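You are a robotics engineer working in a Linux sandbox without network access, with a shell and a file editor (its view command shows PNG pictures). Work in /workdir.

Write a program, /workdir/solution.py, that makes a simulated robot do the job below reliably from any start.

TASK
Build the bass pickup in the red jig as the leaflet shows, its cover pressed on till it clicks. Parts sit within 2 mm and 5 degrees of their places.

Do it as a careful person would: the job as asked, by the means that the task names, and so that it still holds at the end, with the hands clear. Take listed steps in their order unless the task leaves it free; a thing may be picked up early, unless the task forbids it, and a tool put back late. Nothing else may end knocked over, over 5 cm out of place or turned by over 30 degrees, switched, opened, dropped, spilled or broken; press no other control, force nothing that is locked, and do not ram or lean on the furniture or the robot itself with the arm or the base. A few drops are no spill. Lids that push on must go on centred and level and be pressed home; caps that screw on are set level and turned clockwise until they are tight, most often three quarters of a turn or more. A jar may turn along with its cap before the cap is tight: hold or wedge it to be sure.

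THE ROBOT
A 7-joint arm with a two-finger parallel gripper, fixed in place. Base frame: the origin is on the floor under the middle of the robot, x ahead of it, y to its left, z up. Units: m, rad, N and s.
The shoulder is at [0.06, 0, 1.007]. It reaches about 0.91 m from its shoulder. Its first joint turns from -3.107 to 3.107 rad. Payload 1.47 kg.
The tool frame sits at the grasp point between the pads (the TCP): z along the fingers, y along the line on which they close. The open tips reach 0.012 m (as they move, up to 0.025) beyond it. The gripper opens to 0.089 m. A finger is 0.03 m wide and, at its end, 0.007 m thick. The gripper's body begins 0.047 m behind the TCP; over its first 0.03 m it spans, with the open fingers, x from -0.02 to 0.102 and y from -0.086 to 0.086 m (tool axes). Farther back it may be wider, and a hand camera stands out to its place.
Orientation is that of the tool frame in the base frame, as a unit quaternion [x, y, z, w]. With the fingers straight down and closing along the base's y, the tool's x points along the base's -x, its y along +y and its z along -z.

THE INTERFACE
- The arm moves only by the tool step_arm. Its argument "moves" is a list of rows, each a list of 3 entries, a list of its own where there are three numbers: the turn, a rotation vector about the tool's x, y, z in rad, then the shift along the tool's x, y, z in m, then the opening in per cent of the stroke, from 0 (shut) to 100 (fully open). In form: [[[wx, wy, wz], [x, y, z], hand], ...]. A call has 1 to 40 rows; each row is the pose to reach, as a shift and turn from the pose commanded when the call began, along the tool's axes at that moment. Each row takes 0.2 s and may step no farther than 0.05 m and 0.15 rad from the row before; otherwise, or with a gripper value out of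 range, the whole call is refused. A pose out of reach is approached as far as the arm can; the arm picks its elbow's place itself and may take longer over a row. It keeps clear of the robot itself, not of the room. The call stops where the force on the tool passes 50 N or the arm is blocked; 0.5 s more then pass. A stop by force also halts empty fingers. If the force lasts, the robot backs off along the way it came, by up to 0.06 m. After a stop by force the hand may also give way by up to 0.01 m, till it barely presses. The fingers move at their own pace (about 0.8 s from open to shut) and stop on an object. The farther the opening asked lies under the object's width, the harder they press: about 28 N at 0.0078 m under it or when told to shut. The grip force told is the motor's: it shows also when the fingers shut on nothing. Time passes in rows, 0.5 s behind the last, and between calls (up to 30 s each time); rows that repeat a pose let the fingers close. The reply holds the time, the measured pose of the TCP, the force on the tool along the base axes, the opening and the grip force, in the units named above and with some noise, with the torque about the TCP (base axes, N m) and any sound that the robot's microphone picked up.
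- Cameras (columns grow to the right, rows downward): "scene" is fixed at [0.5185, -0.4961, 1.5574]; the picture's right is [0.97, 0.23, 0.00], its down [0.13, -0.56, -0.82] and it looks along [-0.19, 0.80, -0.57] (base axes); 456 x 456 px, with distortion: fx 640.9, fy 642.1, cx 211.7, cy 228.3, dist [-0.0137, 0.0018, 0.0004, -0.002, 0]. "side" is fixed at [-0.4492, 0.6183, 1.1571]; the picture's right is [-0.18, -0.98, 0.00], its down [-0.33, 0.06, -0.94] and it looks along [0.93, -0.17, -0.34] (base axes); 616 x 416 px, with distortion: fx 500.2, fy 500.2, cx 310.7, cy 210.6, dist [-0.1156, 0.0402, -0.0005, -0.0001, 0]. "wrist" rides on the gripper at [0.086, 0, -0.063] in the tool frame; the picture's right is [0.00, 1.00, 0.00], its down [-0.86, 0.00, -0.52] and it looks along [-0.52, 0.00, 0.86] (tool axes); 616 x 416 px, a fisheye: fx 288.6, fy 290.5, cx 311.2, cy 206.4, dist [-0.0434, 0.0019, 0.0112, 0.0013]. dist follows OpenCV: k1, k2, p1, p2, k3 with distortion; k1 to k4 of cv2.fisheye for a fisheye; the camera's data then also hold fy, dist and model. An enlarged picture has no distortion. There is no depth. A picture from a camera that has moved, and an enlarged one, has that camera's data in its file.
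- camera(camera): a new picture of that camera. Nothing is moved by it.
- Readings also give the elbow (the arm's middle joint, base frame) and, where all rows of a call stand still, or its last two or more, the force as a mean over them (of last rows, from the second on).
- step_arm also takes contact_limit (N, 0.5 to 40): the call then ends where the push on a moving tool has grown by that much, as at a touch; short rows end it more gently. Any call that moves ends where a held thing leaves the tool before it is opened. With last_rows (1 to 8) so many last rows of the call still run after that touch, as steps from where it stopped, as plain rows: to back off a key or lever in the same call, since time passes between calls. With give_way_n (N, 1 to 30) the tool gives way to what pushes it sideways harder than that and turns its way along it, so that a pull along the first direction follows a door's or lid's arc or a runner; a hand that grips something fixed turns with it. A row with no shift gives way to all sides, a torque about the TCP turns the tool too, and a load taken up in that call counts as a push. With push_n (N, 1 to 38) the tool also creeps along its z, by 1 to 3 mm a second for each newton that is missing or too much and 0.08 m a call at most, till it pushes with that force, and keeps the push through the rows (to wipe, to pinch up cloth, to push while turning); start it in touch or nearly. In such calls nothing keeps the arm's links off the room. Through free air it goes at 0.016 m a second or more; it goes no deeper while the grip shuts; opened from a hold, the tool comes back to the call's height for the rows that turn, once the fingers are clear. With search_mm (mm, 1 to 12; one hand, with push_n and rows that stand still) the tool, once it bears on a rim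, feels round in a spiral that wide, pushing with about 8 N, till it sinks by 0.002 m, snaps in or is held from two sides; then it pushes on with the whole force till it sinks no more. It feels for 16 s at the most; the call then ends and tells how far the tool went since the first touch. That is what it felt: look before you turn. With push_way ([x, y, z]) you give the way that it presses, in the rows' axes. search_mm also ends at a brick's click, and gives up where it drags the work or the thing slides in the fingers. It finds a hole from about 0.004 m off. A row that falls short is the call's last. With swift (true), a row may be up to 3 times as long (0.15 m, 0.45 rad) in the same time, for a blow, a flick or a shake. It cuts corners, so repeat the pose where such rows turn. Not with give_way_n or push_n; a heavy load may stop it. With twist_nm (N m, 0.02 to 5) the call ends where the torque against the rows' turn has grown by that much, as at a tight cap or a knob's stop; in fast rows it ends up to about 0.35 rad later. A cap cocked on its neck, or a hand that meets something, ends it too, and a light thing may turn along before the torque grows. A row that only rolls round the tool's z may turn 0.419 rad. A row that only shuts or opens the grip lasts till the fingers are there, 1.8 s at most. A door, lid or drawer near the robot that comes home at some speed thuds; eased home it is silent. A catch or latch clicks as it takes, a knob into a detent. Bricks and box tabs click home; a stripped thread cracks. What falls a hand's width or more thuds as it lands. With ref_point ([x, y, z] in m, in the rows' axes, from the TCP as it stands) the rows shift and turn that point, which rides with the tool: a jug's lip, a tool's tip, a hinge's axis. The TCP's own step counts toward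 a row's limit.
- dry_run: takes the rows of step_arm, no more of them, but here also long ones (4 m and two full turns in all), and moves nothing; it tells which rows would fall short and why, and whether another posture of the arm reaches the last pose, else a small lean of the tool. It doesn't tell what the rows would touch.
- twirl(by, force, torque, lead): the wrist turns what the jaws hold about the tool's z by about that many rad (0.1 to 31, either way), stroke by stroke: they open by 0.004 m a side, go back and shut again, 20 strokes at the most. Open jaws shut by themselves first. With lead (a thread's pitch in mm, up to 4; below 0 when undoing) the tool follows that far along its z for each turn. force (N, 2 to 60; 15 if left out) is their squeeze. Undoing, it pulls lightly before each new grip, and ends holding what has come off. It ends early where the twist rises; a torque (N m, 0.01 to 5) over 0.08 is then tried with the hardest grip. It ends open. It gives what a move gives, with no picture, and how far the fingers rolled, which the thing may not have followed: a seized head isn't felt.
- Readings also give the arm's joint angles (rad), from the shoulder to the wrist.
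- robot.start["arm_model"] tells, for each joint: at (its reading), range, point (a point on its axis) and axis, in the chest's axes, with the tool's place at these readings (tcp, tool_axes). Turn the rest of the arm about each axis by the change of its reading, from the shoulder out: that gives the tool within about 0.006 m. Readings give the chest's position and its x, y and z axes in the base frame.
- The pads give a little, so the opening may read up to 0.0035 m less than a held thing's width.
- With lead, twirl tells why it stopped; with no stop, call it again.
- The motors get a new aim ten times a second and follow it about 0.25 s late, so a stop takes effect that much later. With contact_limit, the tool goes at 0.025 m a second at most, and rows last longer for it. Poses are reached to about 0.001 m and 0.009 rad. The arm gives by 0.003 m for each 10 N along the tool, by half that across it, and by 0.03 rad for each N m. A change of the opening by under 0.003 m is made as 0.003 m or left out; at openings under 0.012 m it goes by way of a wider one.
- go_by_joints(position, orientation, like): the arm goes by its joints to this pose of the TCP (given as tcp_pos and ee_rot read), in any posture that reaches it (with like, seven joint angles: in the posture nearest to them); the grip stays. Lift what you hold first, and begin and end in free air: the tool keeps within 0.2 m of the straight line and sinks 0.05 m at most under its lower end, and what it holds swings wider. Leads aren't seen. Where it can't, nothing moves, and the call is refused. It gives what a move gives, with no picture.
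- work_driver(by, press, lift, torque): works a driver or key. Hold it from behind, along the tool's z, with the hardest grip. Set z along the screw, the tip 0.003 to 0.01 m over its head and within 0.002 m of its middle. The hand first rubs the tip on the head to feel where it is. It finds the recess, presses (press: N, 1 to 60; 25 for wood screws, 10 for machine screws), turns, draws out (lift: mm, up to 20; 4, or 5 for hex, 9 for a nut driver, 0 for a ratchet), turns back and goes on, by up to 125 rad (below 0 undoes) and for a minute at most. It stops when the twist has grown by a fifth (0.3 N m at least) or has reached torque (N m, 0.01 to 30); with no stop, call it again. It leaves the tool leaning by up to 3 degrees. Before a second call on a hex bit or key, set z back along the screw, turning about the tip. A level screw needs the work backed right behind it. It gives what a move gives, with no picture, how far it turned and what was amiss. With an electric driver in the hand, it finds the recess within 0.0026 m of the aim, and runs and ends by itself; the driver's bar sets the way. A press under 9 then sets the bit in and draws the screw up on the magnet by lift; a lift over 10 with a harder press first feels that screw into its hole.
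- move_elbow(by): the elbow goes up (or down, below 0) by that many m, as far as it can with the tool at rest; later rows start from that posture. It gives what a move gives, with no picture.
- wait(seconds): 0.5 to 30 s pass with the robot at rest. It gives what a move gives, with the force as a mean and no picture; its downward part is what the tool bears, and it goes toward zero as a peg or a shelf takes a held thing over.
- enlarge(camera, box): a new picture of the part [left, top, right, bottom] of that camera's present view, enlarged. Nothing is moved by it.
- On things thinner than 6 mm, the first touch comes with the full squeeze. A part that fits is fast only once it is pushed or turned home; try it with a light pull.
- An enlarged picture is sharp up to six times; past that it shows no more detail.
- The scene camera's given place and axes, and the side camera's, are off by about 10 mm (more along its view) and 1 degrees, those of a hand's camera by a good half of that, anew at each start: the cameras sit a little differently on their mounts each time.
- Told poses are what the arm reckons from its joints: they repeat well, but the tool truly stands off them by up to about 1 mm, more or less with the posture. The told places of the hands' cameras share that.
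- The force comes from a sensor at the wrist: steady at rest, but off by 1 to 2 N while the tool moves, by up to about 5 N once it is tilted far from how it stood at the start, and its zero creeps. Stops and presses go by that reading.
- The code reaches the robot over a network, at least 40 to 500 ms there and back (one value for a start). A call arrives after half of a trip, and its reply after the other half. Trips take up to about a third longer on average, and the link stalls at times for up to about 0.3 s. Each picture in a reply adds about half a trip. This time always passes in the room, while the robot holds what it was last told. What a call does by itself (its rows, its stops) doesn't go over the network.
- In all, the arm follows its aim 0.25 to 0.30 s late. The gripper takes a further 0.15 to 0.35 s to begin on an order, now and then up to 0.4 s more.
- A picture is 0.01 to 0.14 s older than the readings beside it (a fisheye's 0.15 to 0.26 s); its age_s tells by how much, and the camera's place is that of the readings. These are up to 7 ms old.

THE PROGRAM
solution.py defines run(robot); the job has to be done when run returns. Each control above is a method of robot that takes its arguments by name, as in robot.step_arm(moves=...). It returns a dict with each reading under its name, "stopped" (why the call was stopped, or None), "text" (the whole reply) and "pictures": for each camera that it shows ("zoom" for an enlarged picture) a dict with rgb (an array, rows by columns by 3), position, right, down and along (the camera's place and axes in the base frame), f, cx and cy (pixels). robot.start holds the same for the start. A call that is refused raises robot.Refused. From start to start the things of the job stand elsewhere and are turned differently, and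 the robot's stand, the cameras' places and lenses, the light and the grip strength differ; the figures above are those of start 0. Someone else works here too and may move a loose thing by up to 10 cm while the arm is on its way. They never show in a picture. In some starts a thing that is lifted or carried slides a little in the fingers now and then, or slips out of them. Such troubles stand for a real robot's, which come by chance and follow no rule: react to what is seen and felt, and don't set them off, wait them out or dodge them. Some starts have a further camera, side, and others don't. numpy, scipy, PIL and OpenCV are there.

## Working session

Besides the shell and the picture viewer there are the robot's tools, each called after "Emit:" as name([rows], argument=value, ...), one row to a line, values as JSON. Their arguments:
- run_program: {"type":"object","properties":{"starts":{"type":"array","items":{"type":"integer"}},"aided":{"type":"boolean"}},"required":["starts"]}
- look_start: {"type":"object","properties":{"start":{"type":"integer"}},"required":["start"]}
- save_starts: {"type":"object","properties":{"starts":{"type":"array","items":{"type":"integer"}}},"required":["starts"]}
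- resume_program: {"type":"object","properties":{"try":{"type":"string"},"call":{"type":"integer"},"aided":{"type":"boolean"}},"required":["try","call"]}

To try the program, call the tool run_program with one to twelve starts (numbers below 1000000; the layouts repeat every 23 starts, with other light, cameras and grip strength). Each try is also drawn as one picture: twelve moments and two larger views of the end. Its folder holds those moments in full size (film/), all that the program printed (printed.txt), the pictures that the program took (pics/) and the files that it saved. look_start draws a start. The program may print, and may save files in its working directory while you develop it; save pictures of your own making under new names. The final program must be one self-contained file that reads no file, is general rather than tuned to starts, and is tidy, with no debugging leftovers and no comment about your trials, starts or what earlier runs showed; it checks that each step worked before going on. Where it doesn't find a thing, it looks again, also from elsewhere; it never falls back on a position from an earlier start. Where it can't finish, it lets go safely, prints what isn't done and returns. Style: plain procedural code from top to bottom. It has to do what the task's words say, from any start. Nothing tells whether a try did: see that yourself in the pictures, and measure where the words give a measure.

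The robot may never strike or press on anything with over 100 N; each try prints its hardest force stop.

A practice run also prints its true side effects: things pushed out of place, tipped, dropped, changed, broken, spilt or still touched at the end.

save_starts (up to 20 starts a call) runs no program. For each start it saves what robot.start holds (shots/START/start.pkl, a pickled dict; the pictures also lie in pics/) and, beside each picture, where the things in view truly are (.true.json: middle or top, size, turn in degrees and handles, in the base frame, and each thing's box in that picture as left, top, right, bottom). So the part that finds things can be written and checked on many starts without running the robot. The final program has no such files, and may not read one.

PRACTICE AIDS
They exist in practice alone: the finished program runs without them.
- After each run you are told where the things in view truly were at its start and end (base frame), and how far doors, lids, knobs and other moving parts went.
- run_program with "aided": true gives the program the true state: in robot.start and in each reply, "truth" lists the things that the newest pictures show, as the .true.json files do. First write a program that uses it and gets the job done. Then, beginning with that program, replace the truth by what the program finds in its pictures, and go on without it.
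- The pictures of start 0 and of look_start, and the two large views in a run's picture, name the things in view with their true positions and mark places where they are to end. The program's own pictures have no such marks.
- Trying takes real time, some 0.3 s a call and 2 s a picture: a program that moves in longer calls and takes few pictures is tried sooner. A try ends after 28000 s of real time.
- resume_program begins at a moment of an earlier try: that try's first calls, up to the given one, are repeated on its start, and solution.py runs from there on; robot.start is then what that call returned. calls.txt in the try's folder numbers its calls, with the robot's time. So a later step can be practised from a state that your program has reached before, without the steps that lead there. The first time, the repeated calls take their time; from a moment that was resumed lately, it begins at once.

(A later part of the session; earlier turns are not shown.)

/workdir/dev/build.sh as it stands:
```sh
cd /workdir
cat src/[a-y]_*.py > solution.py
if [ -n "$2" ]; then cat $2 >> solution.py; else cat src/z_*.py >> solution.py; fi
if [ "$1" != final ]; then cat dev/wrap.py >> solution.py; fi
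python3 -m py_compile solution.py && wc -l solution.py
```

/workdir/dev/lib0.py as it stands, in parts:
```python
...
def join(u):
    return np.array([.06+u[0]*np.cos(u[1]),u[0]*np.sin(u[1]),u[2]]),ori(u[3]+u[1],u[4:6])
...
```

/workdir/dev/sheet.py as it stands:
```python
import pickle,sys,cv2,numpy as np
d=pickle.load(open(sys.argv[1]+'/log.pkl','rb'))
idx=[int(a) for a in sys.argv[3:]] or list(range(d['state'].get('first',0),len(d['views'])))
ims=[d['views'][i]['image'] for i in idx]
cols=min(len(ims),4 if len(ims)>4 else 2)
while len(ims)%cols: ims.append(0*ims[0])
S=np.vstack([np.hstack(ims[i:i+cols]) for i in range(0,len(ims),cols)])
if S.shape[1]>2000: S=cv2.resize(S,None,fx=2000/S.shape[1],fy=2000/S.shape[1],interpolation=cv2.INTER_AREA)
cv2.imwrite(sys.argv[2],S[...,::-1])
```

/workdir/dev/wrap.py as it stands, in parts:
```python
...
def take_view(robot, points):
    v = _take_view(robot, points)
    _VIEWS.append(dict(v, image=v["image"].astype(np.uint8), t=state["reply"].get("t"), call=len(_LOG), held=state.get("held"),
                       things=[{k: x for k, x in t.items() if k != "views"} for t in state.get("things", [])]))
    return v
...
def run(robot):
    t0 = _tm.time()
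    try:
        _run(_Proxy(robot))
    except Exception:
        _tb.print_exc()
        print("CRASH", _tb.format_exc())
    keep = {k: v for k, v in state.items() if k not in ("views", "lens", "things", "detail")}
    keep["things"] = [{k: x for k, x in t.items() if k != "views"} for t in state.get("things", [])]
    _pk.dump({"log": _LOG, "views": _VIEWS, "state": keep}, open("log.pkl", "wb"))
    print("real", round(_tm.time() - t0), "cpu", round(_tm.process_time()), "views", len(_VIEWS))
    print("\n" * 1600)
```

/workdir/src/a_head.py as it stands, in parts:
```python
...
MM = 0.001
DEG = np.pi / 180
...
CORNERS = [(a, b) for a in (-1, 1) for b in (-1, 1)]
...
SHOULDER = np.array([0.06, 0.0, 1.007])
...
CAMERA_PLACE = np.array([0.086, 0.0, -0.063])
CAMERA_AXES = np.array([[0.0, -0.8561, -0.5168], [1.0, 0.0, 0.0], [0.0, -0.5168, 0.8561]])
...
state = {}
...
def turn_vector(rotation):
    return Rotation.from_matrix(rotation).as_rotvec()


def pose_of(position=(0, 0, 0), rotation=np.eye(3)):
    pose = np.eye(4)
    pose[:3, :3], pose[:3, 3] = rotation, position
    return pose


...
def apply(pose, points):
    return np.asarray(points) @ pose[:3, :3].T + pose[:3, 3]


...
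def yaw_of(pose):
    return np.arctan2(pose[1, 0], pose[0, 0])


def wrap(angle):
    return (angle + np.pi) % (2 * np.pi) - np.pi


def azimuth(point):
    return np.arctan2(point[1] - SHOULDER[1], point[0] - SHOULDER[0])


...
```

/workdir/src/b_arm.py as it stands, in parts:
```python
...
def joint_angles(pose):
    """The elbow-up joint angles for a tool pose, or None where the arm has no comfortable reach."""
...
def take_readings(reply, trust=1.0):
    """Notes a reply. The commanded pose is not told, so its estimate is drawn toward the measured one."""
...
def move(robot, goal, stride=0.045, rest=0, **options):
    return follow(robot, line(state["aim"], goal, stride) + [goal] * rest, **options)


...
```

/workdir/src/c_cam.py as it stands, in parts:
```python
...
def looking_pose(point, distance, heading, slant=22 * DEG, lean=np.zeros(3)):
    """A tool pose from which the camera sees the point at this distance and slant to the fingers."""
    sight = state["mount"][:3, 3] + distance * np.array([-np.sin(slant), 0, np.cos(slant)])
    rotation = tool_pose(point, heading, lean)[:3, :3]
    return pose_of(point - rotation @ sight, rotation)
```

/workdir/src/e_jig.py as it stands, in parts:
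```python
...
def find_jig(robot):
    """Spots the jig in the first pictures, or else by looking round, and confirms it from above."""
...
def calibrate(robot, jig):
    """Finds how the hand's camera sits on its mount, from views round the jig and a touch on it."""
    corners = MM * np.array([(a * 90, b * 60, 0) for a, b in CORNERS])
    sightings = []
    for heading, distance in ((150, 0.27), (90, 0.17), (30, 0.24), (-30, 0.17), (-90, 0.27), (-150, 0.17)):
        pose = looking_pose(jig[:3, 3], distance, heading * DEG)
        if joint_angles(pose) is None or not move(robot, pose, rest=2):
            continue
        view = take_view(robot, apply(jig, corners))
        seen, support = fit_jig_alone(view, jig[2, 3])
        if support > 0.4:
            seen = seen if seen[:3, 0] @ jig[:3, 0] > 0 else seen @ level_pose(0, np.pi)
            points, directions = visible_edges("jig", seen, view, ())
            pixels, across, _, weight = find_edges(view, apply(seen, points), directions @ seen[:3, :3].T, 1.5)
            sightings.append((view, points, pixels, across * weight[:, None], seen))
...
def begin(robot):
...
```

View /tmp/s.png

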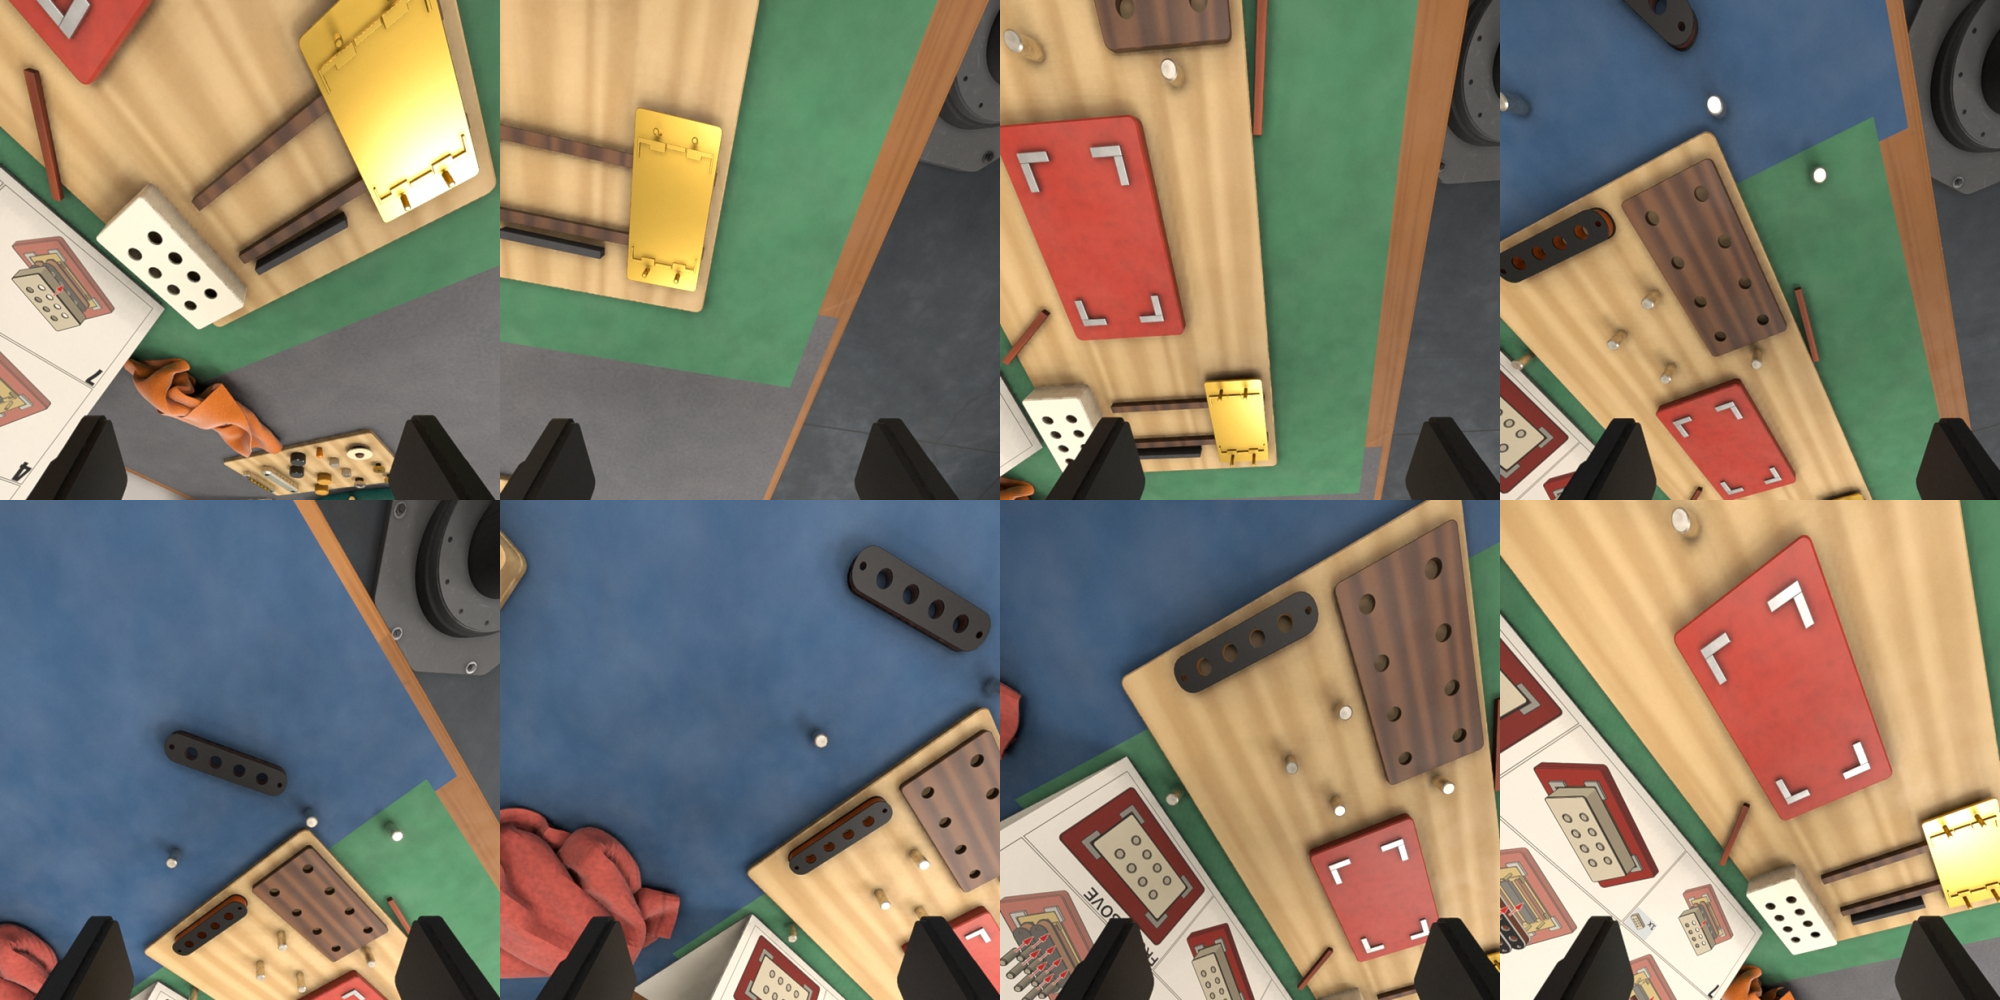

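View /workdir/start0/pics/000_scene.png

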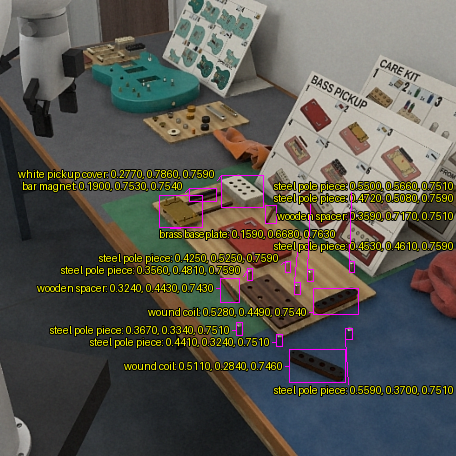

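```bash
cd /workdir && cat > dev/main_survey.py <<'E'
def run(robot):
    begin(robot)
    jig = find_jig(robot)
    jig = state["jig"] = calibrate(robot, jig)
    print("jig", jig[:3, 3], yaw_of(jig) / DEG, "mount", (state["mount"][:3, 3] - CAMERA_PLACE) / MM, turn_vector(state["mount"][:3, :3] @ CAMERA_AXES.T))
    state["first"] = len(_VIEWS)
    for x, y in [(-.20, .04), (-.20, -.12), (-.04, -.12), (-.04, .04), (.12, .04), (.12, -.12), (.28, -.12), (.28, .04)]:
        point = apply(jig, (x, y, -0.01))
        for heading, lean in ((-70, 14), (-40, 14), (-110, 14), (-20, 20), (0, 28), (-150, 14)):
            a = azimuth(point) + heading * DEG
            pose = looking_pose(point, 0.27, heading * DEG, 20 * DEG, lean * DEG * np.array([np.sin(a), -np.cos(a), 0]))
            if joint_angles(pose) is not None and np.linalg.norm((apply(pose, (0, 0, -0.3)) - SHOULDER)[:2]) > 0.2:
                break
        ok = move(robot, pose, rest=2)
        print(x, y, heading, ok, state["joints"], state["reply"]["t"])
        if abs(state["joints"][2]) > 0.5:
            take_readings(robot.move_elbow(by=0.2), 0.4)
            print("  elbow", state["joints"], state["reply"]["t"], state["reply"]["text"][:150], (state["tool"] - state["aim"])[:3, 3])
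            take_readings(robot.wait(seconds=0.5), 0.4)
        take_view(robot, apply(jig, [(x + .14 * a, y + .14 * b, -0.01) for a, b in CORNERS]))
E
bash dev/build.sh dev dev/main_survey.py
```

```text
596 solution.py
```

Emit:
run_program(starts=[46,48,50,53])

```text
start 46: the program ran to its end; ended at 59 s after 43 calls; force stops 0; side effects: none; picture: runs/010_start46/film.png
truly, at the start (base frame, m): brass baseplate middle [0.159, 0.668, 0.763], turned -45.0 degrees; bar magnet middle [0.19, 0.753, 0.754], turned 44.0 degrees; wooden spacer middle [0.324, 0.443, 0.743], turned -52.0 degrees; wound coil middle [0.511, 0.284, 0.746], turned -17.0 degrees; wooden spacer middle [0.359, 0.717, 0.751], turned -96.0 degrees; wound coil middle [0.528, 0.449, 0.754], turned -136.0 degrees; steel pole piece middle [0.356, 0.481, 0.759], turned -17.0 degrees; steel pole piece middle [0.425, 0.525, 0.759], turned -106.0 degrees; steel pole piece middle [0.453, 0.461, 0.759], turned 20.0 degrees; steel pole piece middle [0.559, 0.37, 0.751], turned 176.0 degrees; steel pole piece middle [0.472, 0.508, 0.759], turned 160.0 degrees; steel pole piece middle [0.55, 0.566, 0.751], turned -148.0 degrees; steel pole piece middle [0.441, 0.324, 0.751], turned -13.0 degrees; steel pole piece middle [0.367, 0.334, 0.751], turned -84.0 degrees; white pickup cover middle [0.277, 0.786, 0.759], turned -45.0 degrees
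truly, at the end (base frame, m): brass baseplate middle [0.159, 0.668, 0.763], turned -45.0 degrees; bar magnet middle [0.19, 0.753, 0.754], turned 44.0 degrees; wooden spacer middle [0.324, 0.443, 0.743], turned -52.0 degrees; wound coil middle [0.511, 0.284, 0.746], turned -17.0 degrees; wooden spacer middle [0.359, 0.717, 0.751], turned -96.0 degrees; wound coil middle [0.528, 0.449, 0.754], turned -136.0 degrees; steel pole piece middle [0.356, 0.481, 0.759], turned -17.0 degrees; steel pole piece middle [0.425, 0.525, 0.759], turned -106.0 degrees; steel pole piece middle [0.453, 0.461, 0.759], turned 20.0 degrees; steel pole piece middle [0.559, 0.37, 0.751], turned 176.0 degrees; steel pole piece middle [0.472, 0.508, 0.759], turned 160.0 degrees; steel pole piece middle [0.55, 0.566, 0.751], turned -148.0 degrees; steel pole piece middle [0.441, 0.324, 0.751], turned -13.0 degrees; steel pole piece middle [0.367, 0.334, 0.751], turned -84.0 degrees; white pickup cover middle [0.277, 0.786, 0.759], turned -45.0 degrees; red pickup jig middle [0.343, 0.598, 0.755], turned -45.0 degrees
ee_rot: [0.984, 0.129, 0.122, -0.016]
force: [-0.5, -0.5, 0.4]
moment: [0.07, -0.04, 0.02]
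finger_gap: 0.088 [3.34473984e-04 7.01772771e-05 8.81118966e-05]
-0.04 -0.12 -70 True [ 1.836  0.295 -0.463  1.794 -0.122  1.028  1.405] 45.8
-0.04 0.04 -70 True [ 1.47   0.923 -0.405  0.806  0.086  1.384  1.274] 47.9
0.12 0.04 -70 True [ 1.417  0.703 -0.532  1.227  0.108  1.22   1.255] 50.0
  elbow [ 1.302  0.667 -0.346  1.23  -0.026  1.215  1.323] 51.2 t: 51.2
tcp_pos: [0.4164, 0.5527, 0.946]
ee_rot: [0.983, -0.14, 0.12, 0.018]
force: [0.5, -0.5, 0.3]
moment: [0.08, 0.08, 0.01]
finger_gap: 0.0889
fin [-2.82711257e-04  9.80072721e-05 -1.39888103e-04]
0.12 -0.12 -70 True [ 1.503  0.091 -0.353  2.028 -0.248  0.991  1.518] 54.4
0.28 -0.12 -70 True [ 1.318  0.066 -0.478  2.058 -0.253  0.991  1.527] 56.5
0.28 0.04 -70 True [ 1.138  0.651 -0.449  1.279  0.035  1.196  1.288] 58.8
real 99 cpu 3 views 14

start 48: the program ran to its end; ended at 53 s after 43 calls; force stops 0; side effects: none; picture: runs/010_start48/film.png
truly, at the start (base frame, m): brass baseplate middle [0.396, 0.532, 0.756], turned -5.0 degrees; bar magnet middle [0.522, 0.46, 0.758], turned -90.0 degrees; wooden spacer middle [0.491, 0.46, 0.758], turned -90.0 degrees; wound coil middle [0.572, 0.079, 0.754], turned 10.0 degrees; wooden spacer middle [0.429, 0.442, 0.758], turned 70.0 degrees; wound coil middle [0.535, -0.023, 0.746], turned -44.0 degrees; steel pole piece middle [0.493, 0.138, 0.759], turned 156.0 degrees; steel pole piece middle [0.587, 0.184, 0.759], turned -13.0 degrees; steel pole piece middle [0.632, 0.005, 0.751], turned -159.0 degrees; steel pole piece middle [0.369, 0.026, 0.751], turned -81.0 degrees; steel pole piece middle [0.644, 0.233, 0.745], turned -90.0 degrees; steel pole piece middle [0.588, 0.126, 0.759], turned 38.0 degrees; steel pole piece middle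 [0.345, 0.084, 0.751], turned -70.0 degrees; steel pole piece middle [0.311, -0.009, 0.751], turned 42.0 degrees; white pickup cover middle [0.602, 0.46, 0.759], turned -90.0 degrees; red pickup jig middle [0.515, 0.28, 0.755], turned -90.0 degrees
truly, at the end (base frame, m): brass baseplate middle [0.396, 0.532, 0.756], turned -5.0 degrees; bar magnet middle [0.522, 0.46, 0.758], turned -90.0 degrees; wooden spacer middle [0.491, 0.46, 0.758], turned -90.0 degrees; wound coil middle [0.572, 0.079, 0.754], turned 10.0 degrees; wooden spacer middle [0.429, 0.442, 0.758], turned 70.0 degrees; wound coil middle [0.535, -0.023, 0.746], turned -44.0 degrees; steel pole piece middle [0.493, 0.138, 0.759], turned 156.0 degrees; steel pole piece middle [0.587, 0.184, 0.759], turned -13.0 degrees; steel pole piece middle [0.632, 0.005, 0.751], turned -159.0 degrees; steel pole piece middle [0.369, 0.026, 0.751], turned -81.0 degrees; steel pole piece middle [0.644, 0.233, 0.745], turned -90.0 degrees; steel pole piece middle [0.588, 0.126, 0.759], turned 38.0 degrees; steel pole piece middle [0.345, 0.084, 0.751], turned -70.0 degrees; steel pole piece middle [0.311, -0.009, 0.751], turned 42.0 degrees; white pickup cover middle [0.602, 0.46, 0.759], turned -90.0 degrees; red pickup jig middle [0.515, 0.28, 0.755], turned -90.0 degrees
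09, 0.053]
force: [0.0, 0.0, -0.1]
moment: [0.0, -0.01, 0.0]
finger_gap: 0.0887
fin [0.00013384 0.00020943 0.00012936]
0.12 -0.12 -70 True [ 1.168 -0.396 -0.452  2.499 -0.489  1.042  1.775] 44.8
0.28 -0.12 -70 True [ 0.892 -0.583 -0.567  2.59  -0.6    1.152  1.902] 46.7
  elbow [ 0.798 -0.555 -0.487  2.597 -0.552  1.121  1.861] 47.6 t: 47.6
tcp_pos: [0.3808, 0.0363, 0.9342]
ee_rot: [0.814, -0.569, 0.099, 0.07]
force: [-0.1, 0.4, -0.2]
moment: [-0.05, -0.02, -0.01]
finger_gap: 0.08 [-7.11411367e-05 -4.08764254e-06 -2.30644319e-04]
0.28 0.04 -70 True [ 0.812  0.059 -0.651  2.107 -0.25   0.96   1.522] 50.6
  elbow [ 0.812  0.058 -0.651  2.107 -0.251  0.96   1.524] 51.5 t: 51.5
tcp_pos: [0.5409, 0.0355, 0.9348]
ee_rot: [0.813, -0.569, 0.099, 0.07]
force: [-0.2, 0.1, -0.2]
moment: [-0.01, -0.03, 0.0]
finger_gap: 0.0887 [-9.47287981e-05  2.25269055e-06  3.33556811e-05]
real 89 cpu 3 views 14

start 50: the program ran to its end; ended at 52 s after 41 calls; force stops 0; side effects: none; picture: runs/010_start50/film.png
truly, at the start (base frame, m): brass baseplate middle [0.124, 0.633, 0.763], turned -45.0 degrees; bar magnet middle [0.185, 0.694, 0.758], turned -45.0 degrees; wooden spacer middle [0.039, 0.667, 0.743], turned 65.0 degrees; wound coil middle [0.355, 0.259, 0.746], turned -22.0 degrees; wooden spacer middle [0.413, 0.598, 0.751], turned 139.0 degrees; wound coil middle [0.561, 0.468, 0.754], turned -40.0 degrees; steel pole piece middle [0.274, 0.411, 0.745], turned -44.0 degrees; steel pole piece middle [0.394, 0.443, 0.759], turned -157.0 degrees; steel pole piece middle [0.455, 0.276, 0.751], turned 29.0 degrees; steel pole piece middle [0.54, 0.392, 0.751], turned -4.0 degrees; steel pole piece middle [0.419, 0.498, 0.759], turned 173.0 degrees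; steel pole piece middle [0.442, 0.456, 0.759], turned -103.0 degrees; steel pole piece middle [0.557, 0.363, 0.751], turned -119.0 degrees; steel pole piece middle [0.531, 0.3, 0.751], turned 105.0 degrees; white pickup cover middle [0.242, 0.751, 0.759], turned -45.0 degrees; red pickup jig middle [0.308, 0.562, 0.755], turned -45.0 degrees
truly, at the end (base frame, m): brass baseplate middle [0.124, 0.633, 0.763], turned -45.0 degrees; bar magnet middle [0.185, 0.694, 0.758], turned -45.0 degrees; wooden spacer middle [0.039, 0.667, 0.743], turned 65.0 degrees; wound coil middle [0.355, 0.259, 0.746], turned -22.0 degrees; wooden spacer middle [0.413, 0.598, 0.751], turned 139.0 degrees; wound coil middle [0.561, 0.468, 0.754], turned -40.0 degrees; steel pole piece middle [0.274, 0.411, 0.745], turned -44.0 degrees; steel pole piece middle [0.394, 0.443, 0.759], turned -157.0 degrees; steel pole piece middle [0.455, 0.276, 0.751], turned 29.0 degrees; steel pole piece middle [0.54, 0.392, 0.751], turned -4.0 degrees; steel pole piece middle [0.419, 0.498, 0.759], turned 173.0 degrees; steel pole piece middle [0.442, 0.456, 0.759], turned -103.0 degrees; steel pole piece middle [0.557, 0.363, 0.751], turned -119.0 degrees; steel pole piece middle [0.531, 0.3, 0.751], turned 105.0 degrees; white pickup cover middle [0.242, 0.751, 0.759], turned -45.0 degrees; red pickup jig middle [0.308, 0.562, 0.755], turned -45.0 degrees
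 [0.01, 0.0, 0.01]
finger_gap: 0.0888
fin [-0.00017018  0.00016214 -0.00029014]
-0.2 -0.12 -70 True [ 2.075  0.513 -0.504  1.56   0.003  1.065  1.319] 37.9
  elbow [ 1.803  0.468 -0.155  1.557 -0.192  1.077  1.438] 39.1 t: 39.1
tcp_pos: [0.0432, 0.6094, 0.9289]
ee_rot: [0.98, 0.155, 0.12, -0.018]
force: [-0.3, -0.2, 0.1]
moment: [0.02, -0.04, 0.0]
finger_gap: 0.0888
f [ 1.86570520e-05 -6.85331172e-05 -1.41420162e-05]
-0.04 -0.12 -70 True [ 1.707  0.154 -0.243  1.998 -0.25   0.958  1.517] 42.1
-0.04 0.04 -70 True [ 1.494  0.658 -0.253  1.276 -0.091  1.168  1.36 ] 44.1
0.12 0.04 -70 True [ 1.363  0.487 -0.339  1.559 -0.091  1.063  1.374] 46.1
0.12 -0.12 -70 True [ 1.504 -0.038 -0.305  2.218 -0.314  0.942  1.593] 48.1
0.28 -0.12 -70 True [ 1.299 -0.066 -0.443  2.241 -0.335  0.953  1.609] 50.0
0.28 0.04 -70 True [ 1.229  0.49  -0.492  1.588 -0.012  1.054  1.33 ] 52.0
real 90 cpu 3 views 14

start 53: the program ran to its end; ended at 59 s after 37 calls; force stops 0; side effects: none; picture: runs/010_start53/film.png
truly, at the start (base frame, m): brass baseplate middle [0.389, 0.349, 0.759], turned -174.0 degrees; bar magnet middle [0.639, 0.222, 0.743], turned 90.0 degrees; wooden spacer middle [0.491, 0.31, 0.758], turned -90.0 degrees; wound coil middle [0.537, -0.045, 0.754], turned -90.0 degrees; wooden spacer middle [0.604, 0.34, 0.751], turned 178.0 degrees; wound coil middle [0.595, -0.045, 0.754], turned -90.0 degrees; steel pole piece middle [0.606, 0.063, 0.759], turned -149.0 degrees; steel pole piece middle [0.387, 0.05, 0.745], turned -91.0 degrees; steel pole piece middle [0.473, -0.194, 0.751], turned -2.0 degrees; steel pole piece middle [0.492, -0.106, 0.759], turned 74.0 degrees; steel pole piece middle [0.463, 0.008, 0.759], turned -90.0 degrees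; steel pole piece middle [0.401, 0.018, 0.759], turned 44.0 degrees; steel pole piece middle [0.571, -0.154, 0.751], turned 91.0 degrees; steel pole piece middle [0.564, -0.183, 0.751], turned -35.0 degrees; white pickup cover middle [0.566, 0.393, 0.757], turned 175.0 degrees; red pickup jig middle [0.515, 0.13, 0.755], turned -90.0 degrees
truly, at the end (base frame, m): brass baseplate middle [0.389, 0.349, 0.759], turned -174.0 degrees; bar magnet middle [0.639, 0.222, 0.743], turned 90.0 degrees; wooden spacer middle [0.491, 0.31, 0.758], turned -90.0 degrees; wound coil middle [0.537, -0.045, 0.754], turned -90.0 degrees; wooden spacer middle [0.604, 0.34, 0.751], turned 178.0 degrees; wound coil middle [0.595, -0.045, 0.754], turned -90.0 degrees; steel pole piece middle [0.606, 0.063, 0.759], turned -149.0 degrees; steel pole piece middle [0.387, 0.05, 0.745], turned -91.0 degrees; steel pole piece middle [0.473, -0.194, 0.751], turned -2.0 degrees; steel pole piece middle [0.492, -0.106, 0.759], turned 74.0 degrees; steel pole piece middle [0.463, 0.008, 0.759], turned -90.0 degrees; steel pole piece middle [0.401, 0.018, 0.759], turned 44.0 degrees; steel pole piece middle [0.571, -0.154, 0.751], turned 91.0 degrees; steel pole piece middle [0.564, -0.183, 0.751], turned -35.0 degrees; white pickup cover middle [0.566, 0.393, 0.757], turned 175.0 degrees; red pickup jig middle [0.515, 0.13, 0.755], turned -90.0 degrees
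jig [0.51459698 0.13097804 0.76104011] -89.8242105521854 mount [-4.25390151 -1.50848546 -1.59284553] [ 0.00051262  0.00375113 -0.00965864]
-0.2 0.04 -70 True [ 0.724  0.36   0.009  1.688 -0.278  1.059  1.494] 42.0
-0.2 -0.12 -70 True [ 0.829 -0.035  0.124  2.194 -0.288  0.96   1.557] 44.4
-0.04 -0.12 -70 True [ 0.714 -0.351 -0.019  2.503 -0.307  0.979  1.611] 46.8
-0.04 0.04 -70 True [ 0.588  0.133 -0.106  1.993 -0.269  0.99   1.518] 49.2
0.12 0.04 -70 True [ 0.426  0.044 -0.243  2.105 -0.278  0.967  1.539] 51.6
0.12 -0.12 -70 True [ 0.48  -0.503 -0.18   2.609 -0.387  1.049  1.707] 54.0
0.28 -0.12 -70 True [ 0.232 -0.415 -0.394  2.517 -0.469  1.038  1.752] 56.4
0.28 0.04 -70 True [ 0.276  0.12  -0.424  2.023 -0.23   0.97   1.501] 58.8
real 99 cpu 3 views 14
```

```bash
cd /workdir; for r in runs/010*; do echo $r; grep -v '^$' $r/printed.txt | cut -c1-260; done
```

```text
runs/010_start46
jig [0.34253451 0.59735764 0.76053458] -45.63866453339686 mount [-1.91547134  1.85214835  9.00440936] [-0.00719218 -0.00441552  0.01333392]
-0.2 0.04 -20 True [ 1.733  0.784 -0.508  1.183  0.267  0.93   0.279] 36.7
  elbow [ 1.655  0.756 -0.377  1.189  0.148  0.916  0.339] 37.8 t: 37.8
tcp_pos: [0.1973, 0.7182, 0.9403]
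ee_rot: [0.863, 0.475, 0.151, -0.082]
force: [-0.6, -0.3, 0.2]
moment: [0.02, -0.08, -0.02]
finger_gap: 0.08 [ 1.28614267e-04 -5.48901778e-05 -2.41218633e-04]
-0.2 -0.12 -70 True [ 1.99   0.658 -0.543  1.302  0.093  1.187  1.264] 41.5
  elbow [ 1.873  0.625 -0.365  1.302 -0.03   1.185  1.328] 42.6 t: 42.6
tcp_pos: [0.0781, 0.6479, 0.9465]
ee_rot: [0.984, 0.129, 0.122, -0.016]
force: [-0.5, -0.5, 0.4]
moment: [0.07, -0.04, 0.02]
finger_gap: 0.088 [3.34473984e-04 7.01772771e-05 8.81118966e-05]
-0.04 -0.12 -70 True [ 1.836  0.295 -0.463  1.794 -0.122  1.028  1.405] 45.8
-0.04 0.04 -70 True [ 1.47   0.923 -0.405  0.806  0.086  1.384  1.274] 47.9
0.12 0.04 -70 True [ 1.417  0.703 -0.532  1.227  0.108  1.22   1.255] 50.0
  elbow [ 1.302  0.667 -0.346  1.23  -0.026  1.215  1.323] 51.2 t: 51.2
tcp_pos: [0.4164, 0.5527, 0.946]
ee_rot: [0.983, -0.14, 0.12, 0.018]
force: [0.5, -0.5, 0.3]
moment: [0.08, 0.08, 0.01]
finger_gap: 0.0889
fin [-2.82711257e-04  9.80072721e-05 -1.39888103e-04]
0.12 -0.12 -70 True [ 1.503  0.091 -0.353  2.028 -0.248  0.991  1.518] 54.4
0.28 -0.12 -70 True [ 1.318  0.066 -0.478  2.058 -0.253  0.991  1.527] 56.5
0.28 0.04 -70 True [ 1.138  0.651 -0.449  1.279  0.035  1.196  1.288] 58.8
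real 99 cpu 3 views 14
runs/010_start48
jig [0.51492357 0.28033361 0.76033283] -90.32931268492592 mount [-1.85792523  0.5905738  -2.74344547] [-0.0030705  -0.00379113  0.00776709]
-0.2 0.04 -70 True [ 1.08   0.763 -0.314  1.098 -0.021  1.243  1.318] 33.4
-0.2 -0.12 -70 True [ 1.335  0.347 -0.265  1.726 -0.173  1.03   1.435] 35.5
-0.04 -0.12 -70 True [ 1.271 -0.049 -0.325  2.211 -0.314  0.96   1.583] 37.3
-0.04 0.04 -70 True [ 1.127  0.386 -0.48   1.714 -0.072  1.023  1.363] 39.2
0.12 0.04 -70 True [ 1.045  0.152 -0.599  2.009 -0.185  0.963  1.468] 41.1
  elbow [ 1.045  0.154 -0.599  2.009 -0.185  0.963  1.468] 41.9 t: 41.9
tcp_pos: [0.532, 0.1905, 0.935]
ee_rot: [0.892, -0.436, 0.109, 0.053]
force: [0.0, 0.0, -0.1]
moment: [0.0, -0.01, 0.0]
finger_gap: 0.0887
fin [0.00013384 0.00020943 0.00012936]
0.12 -0.12 -70 True [ 1.168 -0.396 -0.452  2.499 -0.489  1.042  1.775] 44.8
0.28 -0.12 -70 True [ 0.892 -0.583 -0.567  2.59  -0.6    1.152  1.902] 46.7
  elbow [ 0.798 -0.555 -0.487  2.597 -0.552  1.121  1.861] 47.6 t: 47.6
tcp_pos: [0.3808, 0.0363, 0.9342]
ee_rot: [0.814, -0.569, 0.099, 0.07]
force: [-0.1, 0.4, -0.2]
moment: [-0.05, -0.02, -0.01]
finger_gap: 0.08 [-7.11411367e-05 -4.08764254e-06 -2.30644319e-04]
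0.28 0.04 -70 True [ 0.812  0.059 -0.651  2.107 -0.25   0.96   1.522] 50.6
  elbow [ 0.812  0.058 -0.651  2.107 -0.251  0.96   1.524] 51.5 t: 51.5
tcp_pos: [0.5409, 0.0355, 0.9348]
ee_rot: [0.813, -0.569, 0.099, 0.07]
force: [-0.2, 0.1, -0.2]
moment: [-0.01, -0.03, 0.0]
finger_gap: 0.0887 [-9.47287981e-05  2.25269055e-06  3.33556811e-05]
real 89 cpu 3 views 14
runs/010_start50
jig [0.30699302 0.56222818 0.75984204] -45.11078923056848 mount [ 0.88662033  2.45722435 -7.42927507] [-0.0084702  -0.00845186 -0.00853035]
-0.2 0.04 -40 True [ 1.768  0.873 -0.541  1.023  0.262  1.147  0.66 ] 33.8
  elbow [ 1.693  0.843 -0.393  1.026  0.131  1.134  0.716] 34.8 t: 34.8
tcp_pos: [0.162, 0.7096, 0.928]
ee_rot: [0.934, 0.336, 0.116, -0.04]
force: [0.0, -0.1, -0.1]
moment: [0.01, 0.0, 0.01]
finger_gap: 0.0888
fin [-0.00017018  0.00016214 -0.00029014]
-0.2 -0.12 -70 True [ 2.075  0.513 -0.504  1.56   0.003  1.065  1.319] 37.9
  elbow [ 1.803  0.468 -0.155  1.557 -0.192  1.077  1.438] 39.1 t: 39.1
tcp_pos: [0.0432, 0.6094, 0.9289]
ee_rot: [0.98, 0.155, 0.12, -0.018]
force: [-0.3, -0.2, 0.1]
moment: [0.02, -0.04, 0.0]
finger_gap: 0.0888
f [ 1.86570520e-05 -6.85331172e-05 -1.41420162e-05]
-0.04 -0.12 -70 True [ 1.707  0.154 -0.243  1.998 -0.25   0.958  1.517] 42.1
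-0.04 0.04 -70 True [ 1.494  0.658 -0.253  1.276 -0.091  1.168  1.36 ] 44.1
0.12 0.04 -70 True [ 1.363  0.487 -0.339  1.559 -0.091  1.063  1.374] 46.1
0.12 -0.12 -70 True [ 1.504 -0.038 -0.305  2.218 -0.314  0.942  1.593] 48.1
0.28 -0.12 -70 True [ 1.299 -0.066 -0.443  2.241 -0.335  0.953  1.609] 50.0
0.28 0.04 -70 True [ 1.229  0.49  -0.492  1.588 -0.012  1.054  1.33 ] 52.0
real 90 cpu 3 views 14
runs/010_start53
jig [0.51459698 0.13097804 0.76104011] -89.8242105521854 mount [-4.25390151 -1.50848546 -1.59284553] [ 0.00051262  0.00375113 -0.00965864]
-0.2 0.04 -70 True [ 0.724  0.36   0.009  1.688 -0.278  1.059  1.494] 42.0
-0.2 -0.12 -70 True [ 0.829 -0.035  0.124  2.194 -0.288  0.96   1.557] 44.4
-0.04 -0.12 -70 True [ 0.714 -0.351 -0.019  2.503 -0.307  0.979  1.611] 46.8
-0.04 0.04 -70 True [ 0.588  0.133 -0.106  1.993 -0.269  0.99   1.518] 49.2
0.12 0.04 -70 True [ 0.426  0.044 -0.243  2.105 -0.278  0.967  1.539] 51.6
0.12 -0.12 -70 True [ 0.48  -0.503 -0.18   2.609 -0.387  1.049  1.707] 54.0
0.28 -0.12 -70 True [ 0.232 -0.415 -0.394  2.517 -0.469  1.038  1.752] 56.4
0.28 0.04 -70 True [ 0.276  0.12  -0.424  2.023 -0.23   0.97   1.501] 58.8
real 99 cpu 3 views 14
```

```bash
cd /workdir && python3 - <<'E'
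p='src/e_jig.py'
s=open(p).read()
s=s.replace('''    for heading, distance in ((150, 0.27), (90, 0.17), (30, 0.24), (-30, 0.17), (-90, 0.27), (-150, 0.17)):
        pose = looking_pose(jig[:3, 3], distance, heading * DEG)
''','''    for heading, distance, aside in ((150, 0.26, 0.09), (90, 0.17, 0), (30, 0.24, -0.09), (-30, 0.17, 0),
                                     (-90, 0.26, 0.09), (-90, 0.26, -0.09), (-150, 0.17, 0)):
        pose = looking_pose(jig[:3, 3], distance, heading * DEG) @ pose_of((0, aside, 0))
''')
open(p,'w').write(s)
p='dev/wrap.py'
s=open(p).read()
s=s.replace('''def run(robot):
    t0 = _tm.time()''','''_OUT = []
def print(*a):
    _OUT.append("[%6.1f|%d|v%d] " % (state.get("reply", {}).get("t", 0), len(_LOG), len(_VIEWS)) + " ".join(str(x) for x in a))
def run(robot):
    np.set_printoptions(precision=4, suppress=True, linewidth=200)
    t0 = _tm.time()''')
s=s.replace('''        _tb.print_exc()
''','')
s=s.replace('''    print("\\n" * 1600)''','''    open("dev.txt", "w").write("\\n".join(_OUT) + "\\n")
    import builtins
    builtins.print(_OUT[-2][-150:])''')
open(p,'w').write(s)
p='dev/main_survey.py'
s=open(p).read()
a=s.index('        if abs(state["joints"][2]) > 0.5:'); b=s.index('        take_view(')
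s=s[:a]+s[b:]
open(p,'w').write(s)
E
bash dev/build.sh dev dev/main_survey.py; python3 dev/sheet.py runs/010_start48 /tmp/s.png
```

```text
598 solution.py
```

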